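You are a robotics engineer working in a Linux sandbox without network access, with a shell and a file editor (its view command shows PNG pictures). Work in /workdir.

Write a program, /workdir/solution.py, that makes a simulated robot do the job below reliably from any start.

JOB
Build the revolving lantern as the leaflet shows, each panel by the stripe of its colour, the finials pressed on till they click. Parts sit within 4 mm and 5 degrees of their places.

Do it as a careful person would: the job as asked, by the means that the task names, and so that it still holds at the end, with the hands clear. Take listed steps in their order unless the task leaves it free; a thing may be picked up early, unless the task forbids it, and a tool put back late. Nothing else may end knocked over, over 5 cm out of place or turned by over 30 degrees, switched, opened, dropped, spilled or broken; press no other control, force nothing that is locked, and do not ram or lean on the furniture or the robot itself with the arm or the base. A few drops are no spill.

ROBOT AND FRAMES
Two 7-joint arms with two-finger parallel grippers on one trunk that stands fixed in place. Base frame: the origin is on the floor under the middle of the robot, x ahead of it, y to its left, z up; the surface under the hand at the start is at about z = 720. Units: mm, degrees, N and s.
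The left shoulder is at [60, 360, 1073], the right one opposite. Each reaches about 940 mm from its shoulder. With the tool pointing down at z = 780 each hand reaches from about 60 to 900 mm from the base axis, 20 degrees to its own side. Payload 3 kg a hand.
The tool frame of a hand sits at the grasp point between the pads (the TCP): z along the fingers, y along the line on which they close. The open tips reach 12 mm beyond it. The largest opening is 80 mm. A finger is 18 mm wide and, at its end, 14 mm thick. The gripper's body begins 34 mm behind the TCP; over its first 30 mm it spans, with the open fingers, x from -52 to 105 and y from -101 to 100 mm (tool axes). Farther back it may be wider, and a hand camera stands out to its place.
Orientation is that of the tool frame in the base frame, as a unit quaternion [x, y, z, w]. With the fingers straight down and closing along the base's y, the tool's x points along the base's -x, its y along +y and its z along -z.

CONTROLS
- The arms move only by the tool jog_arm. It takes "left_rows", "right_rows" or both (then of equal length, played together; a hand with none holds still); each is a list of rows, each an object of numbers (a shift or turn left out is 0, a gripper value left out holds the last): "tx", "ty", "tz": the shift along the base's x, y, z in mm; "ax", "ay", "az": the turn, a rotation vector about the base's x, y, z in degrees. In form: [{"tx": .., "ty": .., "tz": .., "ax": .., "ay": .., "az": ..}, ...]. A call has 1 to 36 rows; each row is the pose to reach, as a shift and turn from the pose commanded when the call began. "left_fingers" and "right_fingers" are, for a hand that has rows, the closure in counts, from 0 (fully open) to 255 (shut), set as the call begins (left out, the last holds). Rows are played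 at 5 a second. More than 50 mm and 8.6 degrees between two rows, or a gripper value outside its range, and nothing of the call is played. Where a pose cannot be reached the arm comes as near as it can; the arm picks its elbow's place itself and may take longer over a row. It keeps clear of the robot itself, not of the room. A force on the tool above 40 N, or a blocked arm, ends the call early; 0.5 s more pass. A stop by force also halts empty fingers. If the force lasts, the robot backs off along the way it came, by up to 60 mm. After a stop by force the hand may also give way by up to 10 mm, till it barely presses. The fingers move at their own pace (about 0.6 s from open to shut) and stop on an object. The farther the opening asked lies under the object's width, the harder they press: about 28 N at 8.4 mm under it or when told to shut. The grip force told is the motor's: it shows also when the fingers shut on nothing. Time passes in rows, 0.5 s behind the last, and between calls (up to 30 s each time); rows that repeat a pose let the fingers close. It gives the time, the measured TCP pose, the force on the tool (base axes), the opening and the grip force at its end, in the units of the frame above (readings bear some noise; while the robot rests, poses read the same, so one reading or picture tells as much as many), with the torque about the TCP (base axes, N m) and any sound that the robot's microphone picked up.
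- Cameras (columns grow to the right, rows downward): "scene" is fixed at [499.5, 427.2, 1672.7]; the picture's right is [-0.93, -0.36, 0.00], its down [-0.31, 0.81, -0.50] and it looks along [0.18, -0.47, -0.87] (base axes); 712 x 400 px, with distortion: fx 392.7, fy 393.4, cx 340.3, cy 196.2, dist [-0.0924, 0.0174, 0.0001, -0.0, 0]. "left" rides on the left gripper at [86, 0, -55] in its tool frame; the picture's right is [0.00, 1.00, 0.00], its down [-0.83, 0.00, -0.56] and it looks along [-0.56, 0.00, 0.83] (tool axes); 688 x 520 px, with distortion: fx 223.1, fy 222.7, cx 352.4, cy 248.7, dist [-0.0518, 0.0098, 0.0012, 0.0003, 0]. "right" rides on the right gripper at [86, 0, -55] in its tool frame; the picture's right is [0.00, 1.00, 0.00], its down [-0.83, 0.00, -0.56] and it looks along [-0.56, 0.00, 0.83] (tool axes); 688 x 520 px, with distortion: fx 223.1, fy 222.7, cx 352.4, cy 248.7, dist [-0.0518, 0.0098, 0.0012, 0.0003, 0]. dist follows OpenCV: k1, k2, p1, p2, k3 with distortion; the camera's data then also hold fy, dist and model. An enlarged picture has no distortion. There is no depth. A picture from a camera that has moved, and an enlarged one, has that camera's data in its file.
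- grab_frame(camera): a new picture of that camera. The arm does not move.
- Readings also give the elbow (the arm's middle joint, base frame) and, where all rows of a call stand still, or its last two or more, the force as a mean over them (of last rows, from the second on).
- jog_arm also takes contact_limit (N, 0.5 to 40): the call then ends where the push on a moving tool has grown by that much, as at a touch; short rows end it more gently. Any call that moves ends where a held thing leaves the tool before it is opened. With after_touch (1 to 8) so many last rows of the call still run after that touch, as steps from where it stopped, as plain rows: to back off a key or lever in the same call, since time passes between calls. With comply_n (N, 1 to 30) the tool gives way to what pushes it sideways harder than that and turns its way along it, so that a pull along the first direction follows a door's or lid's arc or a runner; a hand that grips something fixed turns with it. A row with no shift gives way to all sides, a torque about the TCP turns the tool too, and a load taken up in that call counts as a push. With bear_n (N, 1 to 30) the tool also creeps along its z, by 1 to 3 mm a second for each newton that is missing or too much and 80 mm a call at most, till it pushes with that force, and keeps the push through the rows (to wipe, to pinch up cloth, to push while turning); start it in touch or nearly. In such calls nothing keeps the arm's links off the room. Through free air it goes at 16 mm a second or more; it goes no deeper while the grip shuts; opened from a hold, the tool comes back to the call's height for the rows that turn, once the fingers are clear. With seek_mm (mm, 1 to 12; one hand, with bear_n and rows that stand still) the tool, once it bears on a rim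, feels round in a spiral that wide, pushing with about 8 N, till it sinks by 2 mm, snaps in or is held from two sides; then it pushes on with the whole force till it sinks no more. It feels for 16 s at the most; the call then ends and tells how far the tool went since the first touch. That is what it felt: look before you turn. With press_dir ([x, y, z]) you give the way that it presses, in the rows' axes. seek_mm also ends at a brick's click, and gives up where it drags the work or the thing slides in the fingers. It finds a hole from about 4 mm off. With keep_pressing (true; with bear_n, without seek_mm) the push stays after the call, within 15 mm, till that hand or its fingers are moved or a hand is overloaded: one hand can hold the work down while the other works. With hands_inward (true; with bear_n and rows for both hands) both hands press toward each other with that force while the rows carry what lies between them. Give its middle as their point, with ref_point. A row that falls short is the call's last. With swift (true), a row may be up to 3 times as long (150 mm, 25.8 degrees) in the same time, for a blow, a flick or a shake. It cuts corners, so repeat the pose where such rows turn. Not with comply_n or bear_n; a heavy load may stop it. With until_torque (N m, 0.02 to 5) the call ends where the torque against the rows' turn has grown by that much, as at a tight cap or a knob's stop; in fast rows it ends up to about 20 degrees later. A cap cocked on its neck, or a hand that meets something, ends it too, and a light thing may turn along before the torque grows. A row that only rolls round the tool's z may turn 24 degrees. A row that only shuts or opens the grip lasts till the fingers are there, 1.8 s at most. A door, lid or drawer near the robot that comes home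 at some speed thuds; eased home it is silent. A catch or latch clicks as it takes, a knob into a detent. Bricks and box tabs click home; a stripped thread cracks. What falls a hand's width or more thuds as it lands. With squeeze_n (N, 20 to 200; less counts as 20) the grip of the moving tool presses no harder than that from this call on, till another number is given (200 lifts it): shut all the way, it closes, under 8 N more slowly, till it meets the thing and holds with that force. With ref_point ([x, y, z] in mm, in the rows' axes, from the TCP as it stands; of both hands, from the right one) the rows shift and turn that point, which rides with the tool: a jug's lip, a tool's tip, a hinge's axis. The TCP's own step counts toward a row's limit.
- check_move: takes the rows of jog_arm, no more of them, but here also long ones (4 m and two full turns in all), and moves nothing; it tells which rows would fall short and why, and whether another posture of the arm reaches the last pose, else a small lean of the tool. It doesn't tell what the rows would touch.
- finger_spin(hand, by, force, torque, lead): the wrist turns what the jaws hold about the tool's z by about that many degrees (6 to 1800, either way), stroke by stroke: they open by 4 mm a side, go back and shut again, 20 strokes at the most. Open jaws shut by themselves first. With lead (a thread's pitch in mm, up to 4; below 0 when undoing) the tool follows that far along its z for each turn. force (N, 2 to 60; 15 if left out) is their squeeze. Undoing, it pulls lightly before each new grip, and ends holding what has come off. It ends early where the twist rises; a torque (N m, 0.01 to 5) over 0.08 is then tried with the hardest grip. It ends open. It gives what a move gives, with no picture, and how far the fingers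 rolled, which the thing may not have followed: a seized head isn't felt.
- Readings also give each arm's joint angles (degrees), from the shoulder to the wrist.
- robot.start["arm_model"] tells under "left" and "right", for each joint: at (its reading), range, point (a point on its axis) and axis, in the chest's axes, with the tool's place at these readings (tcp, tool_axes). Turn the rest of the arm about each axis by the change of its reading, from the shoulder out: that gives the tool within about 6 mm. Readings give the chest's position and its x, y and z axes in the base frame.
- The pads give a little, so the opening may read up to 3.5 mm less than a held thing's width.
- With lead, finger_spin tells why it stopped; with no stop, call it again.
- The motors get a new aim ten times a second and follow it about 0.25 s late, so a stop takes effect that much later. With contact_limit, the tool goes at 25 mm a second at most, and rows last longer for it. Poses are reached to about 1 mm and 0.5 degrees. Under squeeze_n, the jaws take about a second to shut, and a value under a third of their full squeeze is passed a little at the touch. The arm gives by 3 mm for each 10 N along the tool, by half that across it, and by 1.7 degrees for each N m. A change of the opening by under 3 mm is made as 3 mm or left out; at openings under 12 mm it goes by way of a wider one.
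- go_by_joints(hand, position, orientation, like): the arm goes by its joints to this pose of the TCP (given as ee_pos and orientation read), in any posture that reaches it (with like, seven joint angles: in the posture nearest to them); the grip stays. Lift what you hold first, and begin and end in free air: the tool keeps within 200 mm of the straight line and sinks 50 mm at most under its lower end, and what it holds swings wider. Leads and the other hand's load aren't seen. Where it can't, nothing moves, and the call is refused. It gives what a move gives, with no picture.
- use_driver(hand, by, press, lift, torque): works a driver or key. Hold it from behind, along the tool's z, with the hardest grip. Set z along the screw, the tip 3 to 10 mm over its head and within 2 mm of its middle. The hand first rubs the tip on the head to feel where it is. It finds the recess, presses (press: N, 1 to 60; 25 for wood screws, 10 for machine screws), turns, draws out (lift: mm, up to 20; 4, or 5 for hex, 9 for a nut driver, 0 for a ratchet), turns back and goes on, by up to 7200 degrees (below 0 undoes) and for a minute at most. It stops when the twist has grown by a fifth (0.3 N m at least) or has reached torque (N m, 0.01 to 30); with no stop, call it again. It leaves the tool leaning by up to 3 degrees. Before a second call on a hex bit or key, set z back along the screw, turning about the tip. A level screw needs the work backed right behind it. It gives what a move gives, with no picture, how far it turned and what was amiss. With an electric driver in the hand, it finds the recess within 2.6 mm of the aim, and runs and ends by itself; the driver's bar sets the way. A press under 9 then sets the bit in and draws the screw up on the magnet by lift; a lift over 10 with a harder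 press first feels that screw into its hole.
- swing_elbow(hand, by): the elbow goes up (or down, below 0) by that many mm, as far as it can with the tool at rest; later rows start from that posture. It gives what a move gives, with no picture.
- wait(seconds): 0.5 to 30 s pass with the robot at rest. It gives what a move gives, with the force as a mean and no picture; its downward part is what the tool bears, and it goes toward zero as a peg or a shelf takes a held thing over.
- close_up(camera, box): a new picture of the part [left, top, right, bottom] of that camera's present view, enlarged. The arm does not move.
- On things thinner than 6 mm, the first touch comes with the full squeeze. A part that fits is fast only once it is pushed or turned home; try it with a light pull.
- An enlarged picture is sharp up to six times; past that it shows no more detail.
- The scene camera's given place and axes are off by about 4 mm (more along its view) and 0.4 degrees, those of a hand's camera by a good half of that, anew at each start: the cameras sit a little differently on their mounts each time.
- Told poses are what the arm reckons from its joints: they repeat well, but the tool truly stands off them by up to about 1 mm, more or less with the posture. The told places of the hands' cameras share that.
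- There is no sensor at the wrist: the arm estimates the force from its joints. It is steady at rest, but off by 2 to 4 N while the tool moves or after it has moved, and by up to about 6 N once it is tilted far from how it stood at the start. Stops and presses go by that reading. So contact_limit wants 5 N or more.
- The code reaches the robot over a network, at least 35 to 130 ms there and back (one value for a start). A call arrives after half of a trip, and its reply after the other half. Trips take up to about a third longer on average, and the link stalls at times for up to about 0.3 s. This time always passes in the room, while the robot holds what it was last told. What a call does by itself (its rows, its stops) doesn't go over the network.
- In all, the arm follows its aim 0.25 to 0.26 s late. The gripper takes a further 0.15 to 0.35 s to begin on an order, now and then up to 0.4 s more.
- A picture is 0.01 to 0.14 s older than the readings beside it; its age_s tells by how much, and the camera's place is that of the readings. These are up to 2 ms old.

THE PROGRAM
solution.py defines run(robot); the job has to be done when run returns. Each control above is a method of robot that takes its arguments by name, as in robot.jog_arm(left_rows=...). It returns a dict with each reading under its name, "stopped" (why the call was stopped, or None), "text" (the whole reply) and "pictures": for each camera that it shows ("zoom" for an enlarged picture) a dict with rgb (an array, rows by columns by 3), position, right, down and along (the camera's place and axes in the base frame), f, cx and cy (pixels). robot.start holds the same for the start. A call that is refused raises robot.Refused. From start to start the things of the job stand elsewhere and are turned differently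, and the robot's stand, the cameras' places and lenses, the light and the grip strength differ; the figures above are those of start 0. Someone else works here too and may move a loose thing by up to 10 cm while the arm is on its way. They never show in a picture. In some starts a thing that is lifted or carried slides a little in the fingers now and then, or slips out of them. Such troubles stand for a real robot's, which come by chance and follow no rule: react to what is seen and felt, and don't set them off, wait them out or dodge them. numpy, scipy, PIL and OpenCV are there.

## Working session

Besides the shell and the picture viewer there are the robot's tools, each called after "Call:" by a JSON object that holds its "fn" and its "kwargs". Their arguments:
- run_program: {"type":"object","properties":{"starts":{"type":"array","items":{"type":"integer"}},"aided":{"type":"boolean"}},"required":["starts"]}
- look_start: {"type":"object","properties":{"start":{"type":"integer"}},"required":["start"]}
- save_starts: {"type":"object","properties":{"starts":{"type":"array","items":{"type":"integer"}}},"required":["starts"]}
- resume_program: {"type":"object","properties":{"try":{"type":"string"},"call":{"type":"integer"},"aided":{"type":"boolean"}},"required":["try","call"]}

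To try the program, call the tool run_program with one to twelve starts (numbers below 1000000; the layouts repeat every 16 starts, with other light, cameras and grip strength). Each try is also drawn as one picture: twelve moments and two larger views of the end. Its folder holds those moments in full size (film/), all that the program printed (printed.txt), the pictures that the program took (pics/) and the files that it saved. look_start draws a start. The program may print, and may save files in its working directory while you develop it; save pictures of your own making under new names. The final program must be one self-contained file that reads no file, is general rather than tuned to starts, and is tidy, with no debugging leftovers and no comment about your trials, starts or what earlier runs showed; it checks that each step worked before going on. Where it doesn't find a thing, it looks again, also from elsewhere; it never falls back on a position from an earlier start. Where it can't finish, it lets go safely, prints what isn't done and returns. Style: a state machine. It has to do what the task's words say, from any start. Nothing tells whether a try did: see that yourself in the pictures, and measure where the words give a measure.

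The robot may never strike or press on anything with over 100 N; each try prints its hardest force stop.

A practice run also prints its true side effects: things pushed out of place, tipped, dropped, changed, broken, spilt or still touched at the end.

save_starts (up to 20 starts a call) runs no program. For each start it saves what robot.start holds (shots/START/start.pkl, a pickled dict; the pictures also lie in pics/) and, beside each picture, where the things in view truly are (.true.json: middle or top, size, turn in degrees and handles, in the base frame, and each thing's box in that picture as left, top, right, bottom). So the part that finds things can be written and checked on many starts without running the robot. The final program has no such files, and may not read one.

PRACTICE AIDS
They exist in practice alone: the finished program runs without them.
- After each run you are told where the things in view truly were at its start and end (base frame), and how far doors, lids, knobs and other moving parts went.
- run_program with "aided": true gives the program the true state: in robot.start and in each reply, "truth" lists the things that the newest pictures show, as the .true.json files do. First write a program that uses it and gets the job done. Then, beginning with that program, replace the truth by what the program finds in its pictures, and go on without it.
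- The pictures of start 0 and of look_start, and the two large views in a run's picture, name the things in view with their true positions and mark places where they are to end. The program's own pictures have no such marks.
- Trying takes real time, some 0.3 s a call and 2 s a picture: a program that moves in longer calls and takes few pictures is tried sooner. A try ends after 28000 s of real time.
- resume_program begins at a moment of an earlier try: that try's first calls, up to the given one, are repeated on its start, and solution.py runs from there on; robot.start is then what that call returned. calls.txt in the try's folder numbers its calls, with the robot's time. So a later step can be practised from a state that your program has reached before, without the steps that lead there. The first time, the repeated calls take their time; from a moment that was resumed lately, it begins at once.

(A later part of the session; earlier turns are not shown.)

View /tmp/a.png

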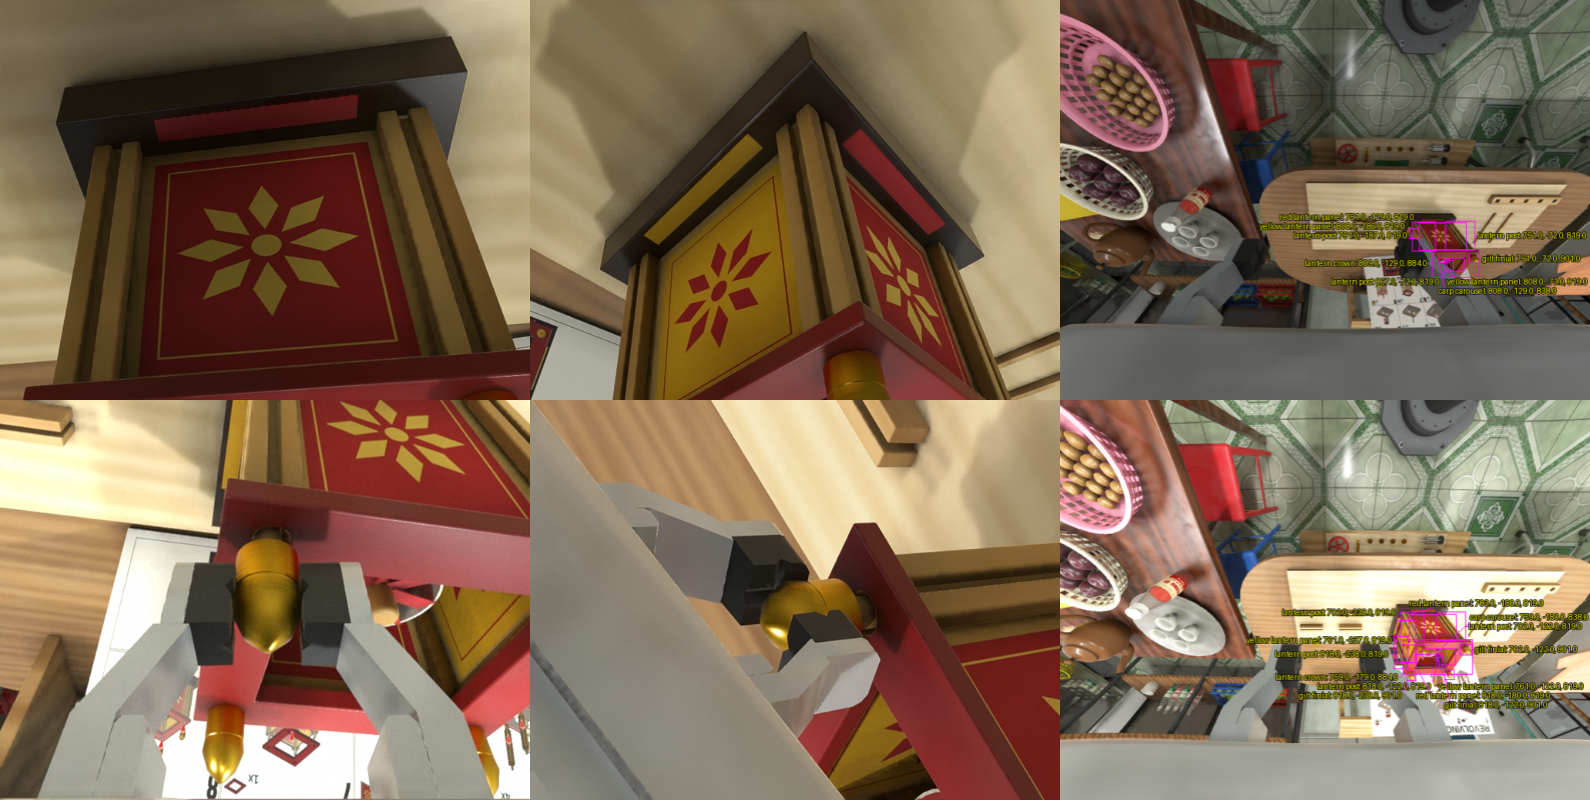

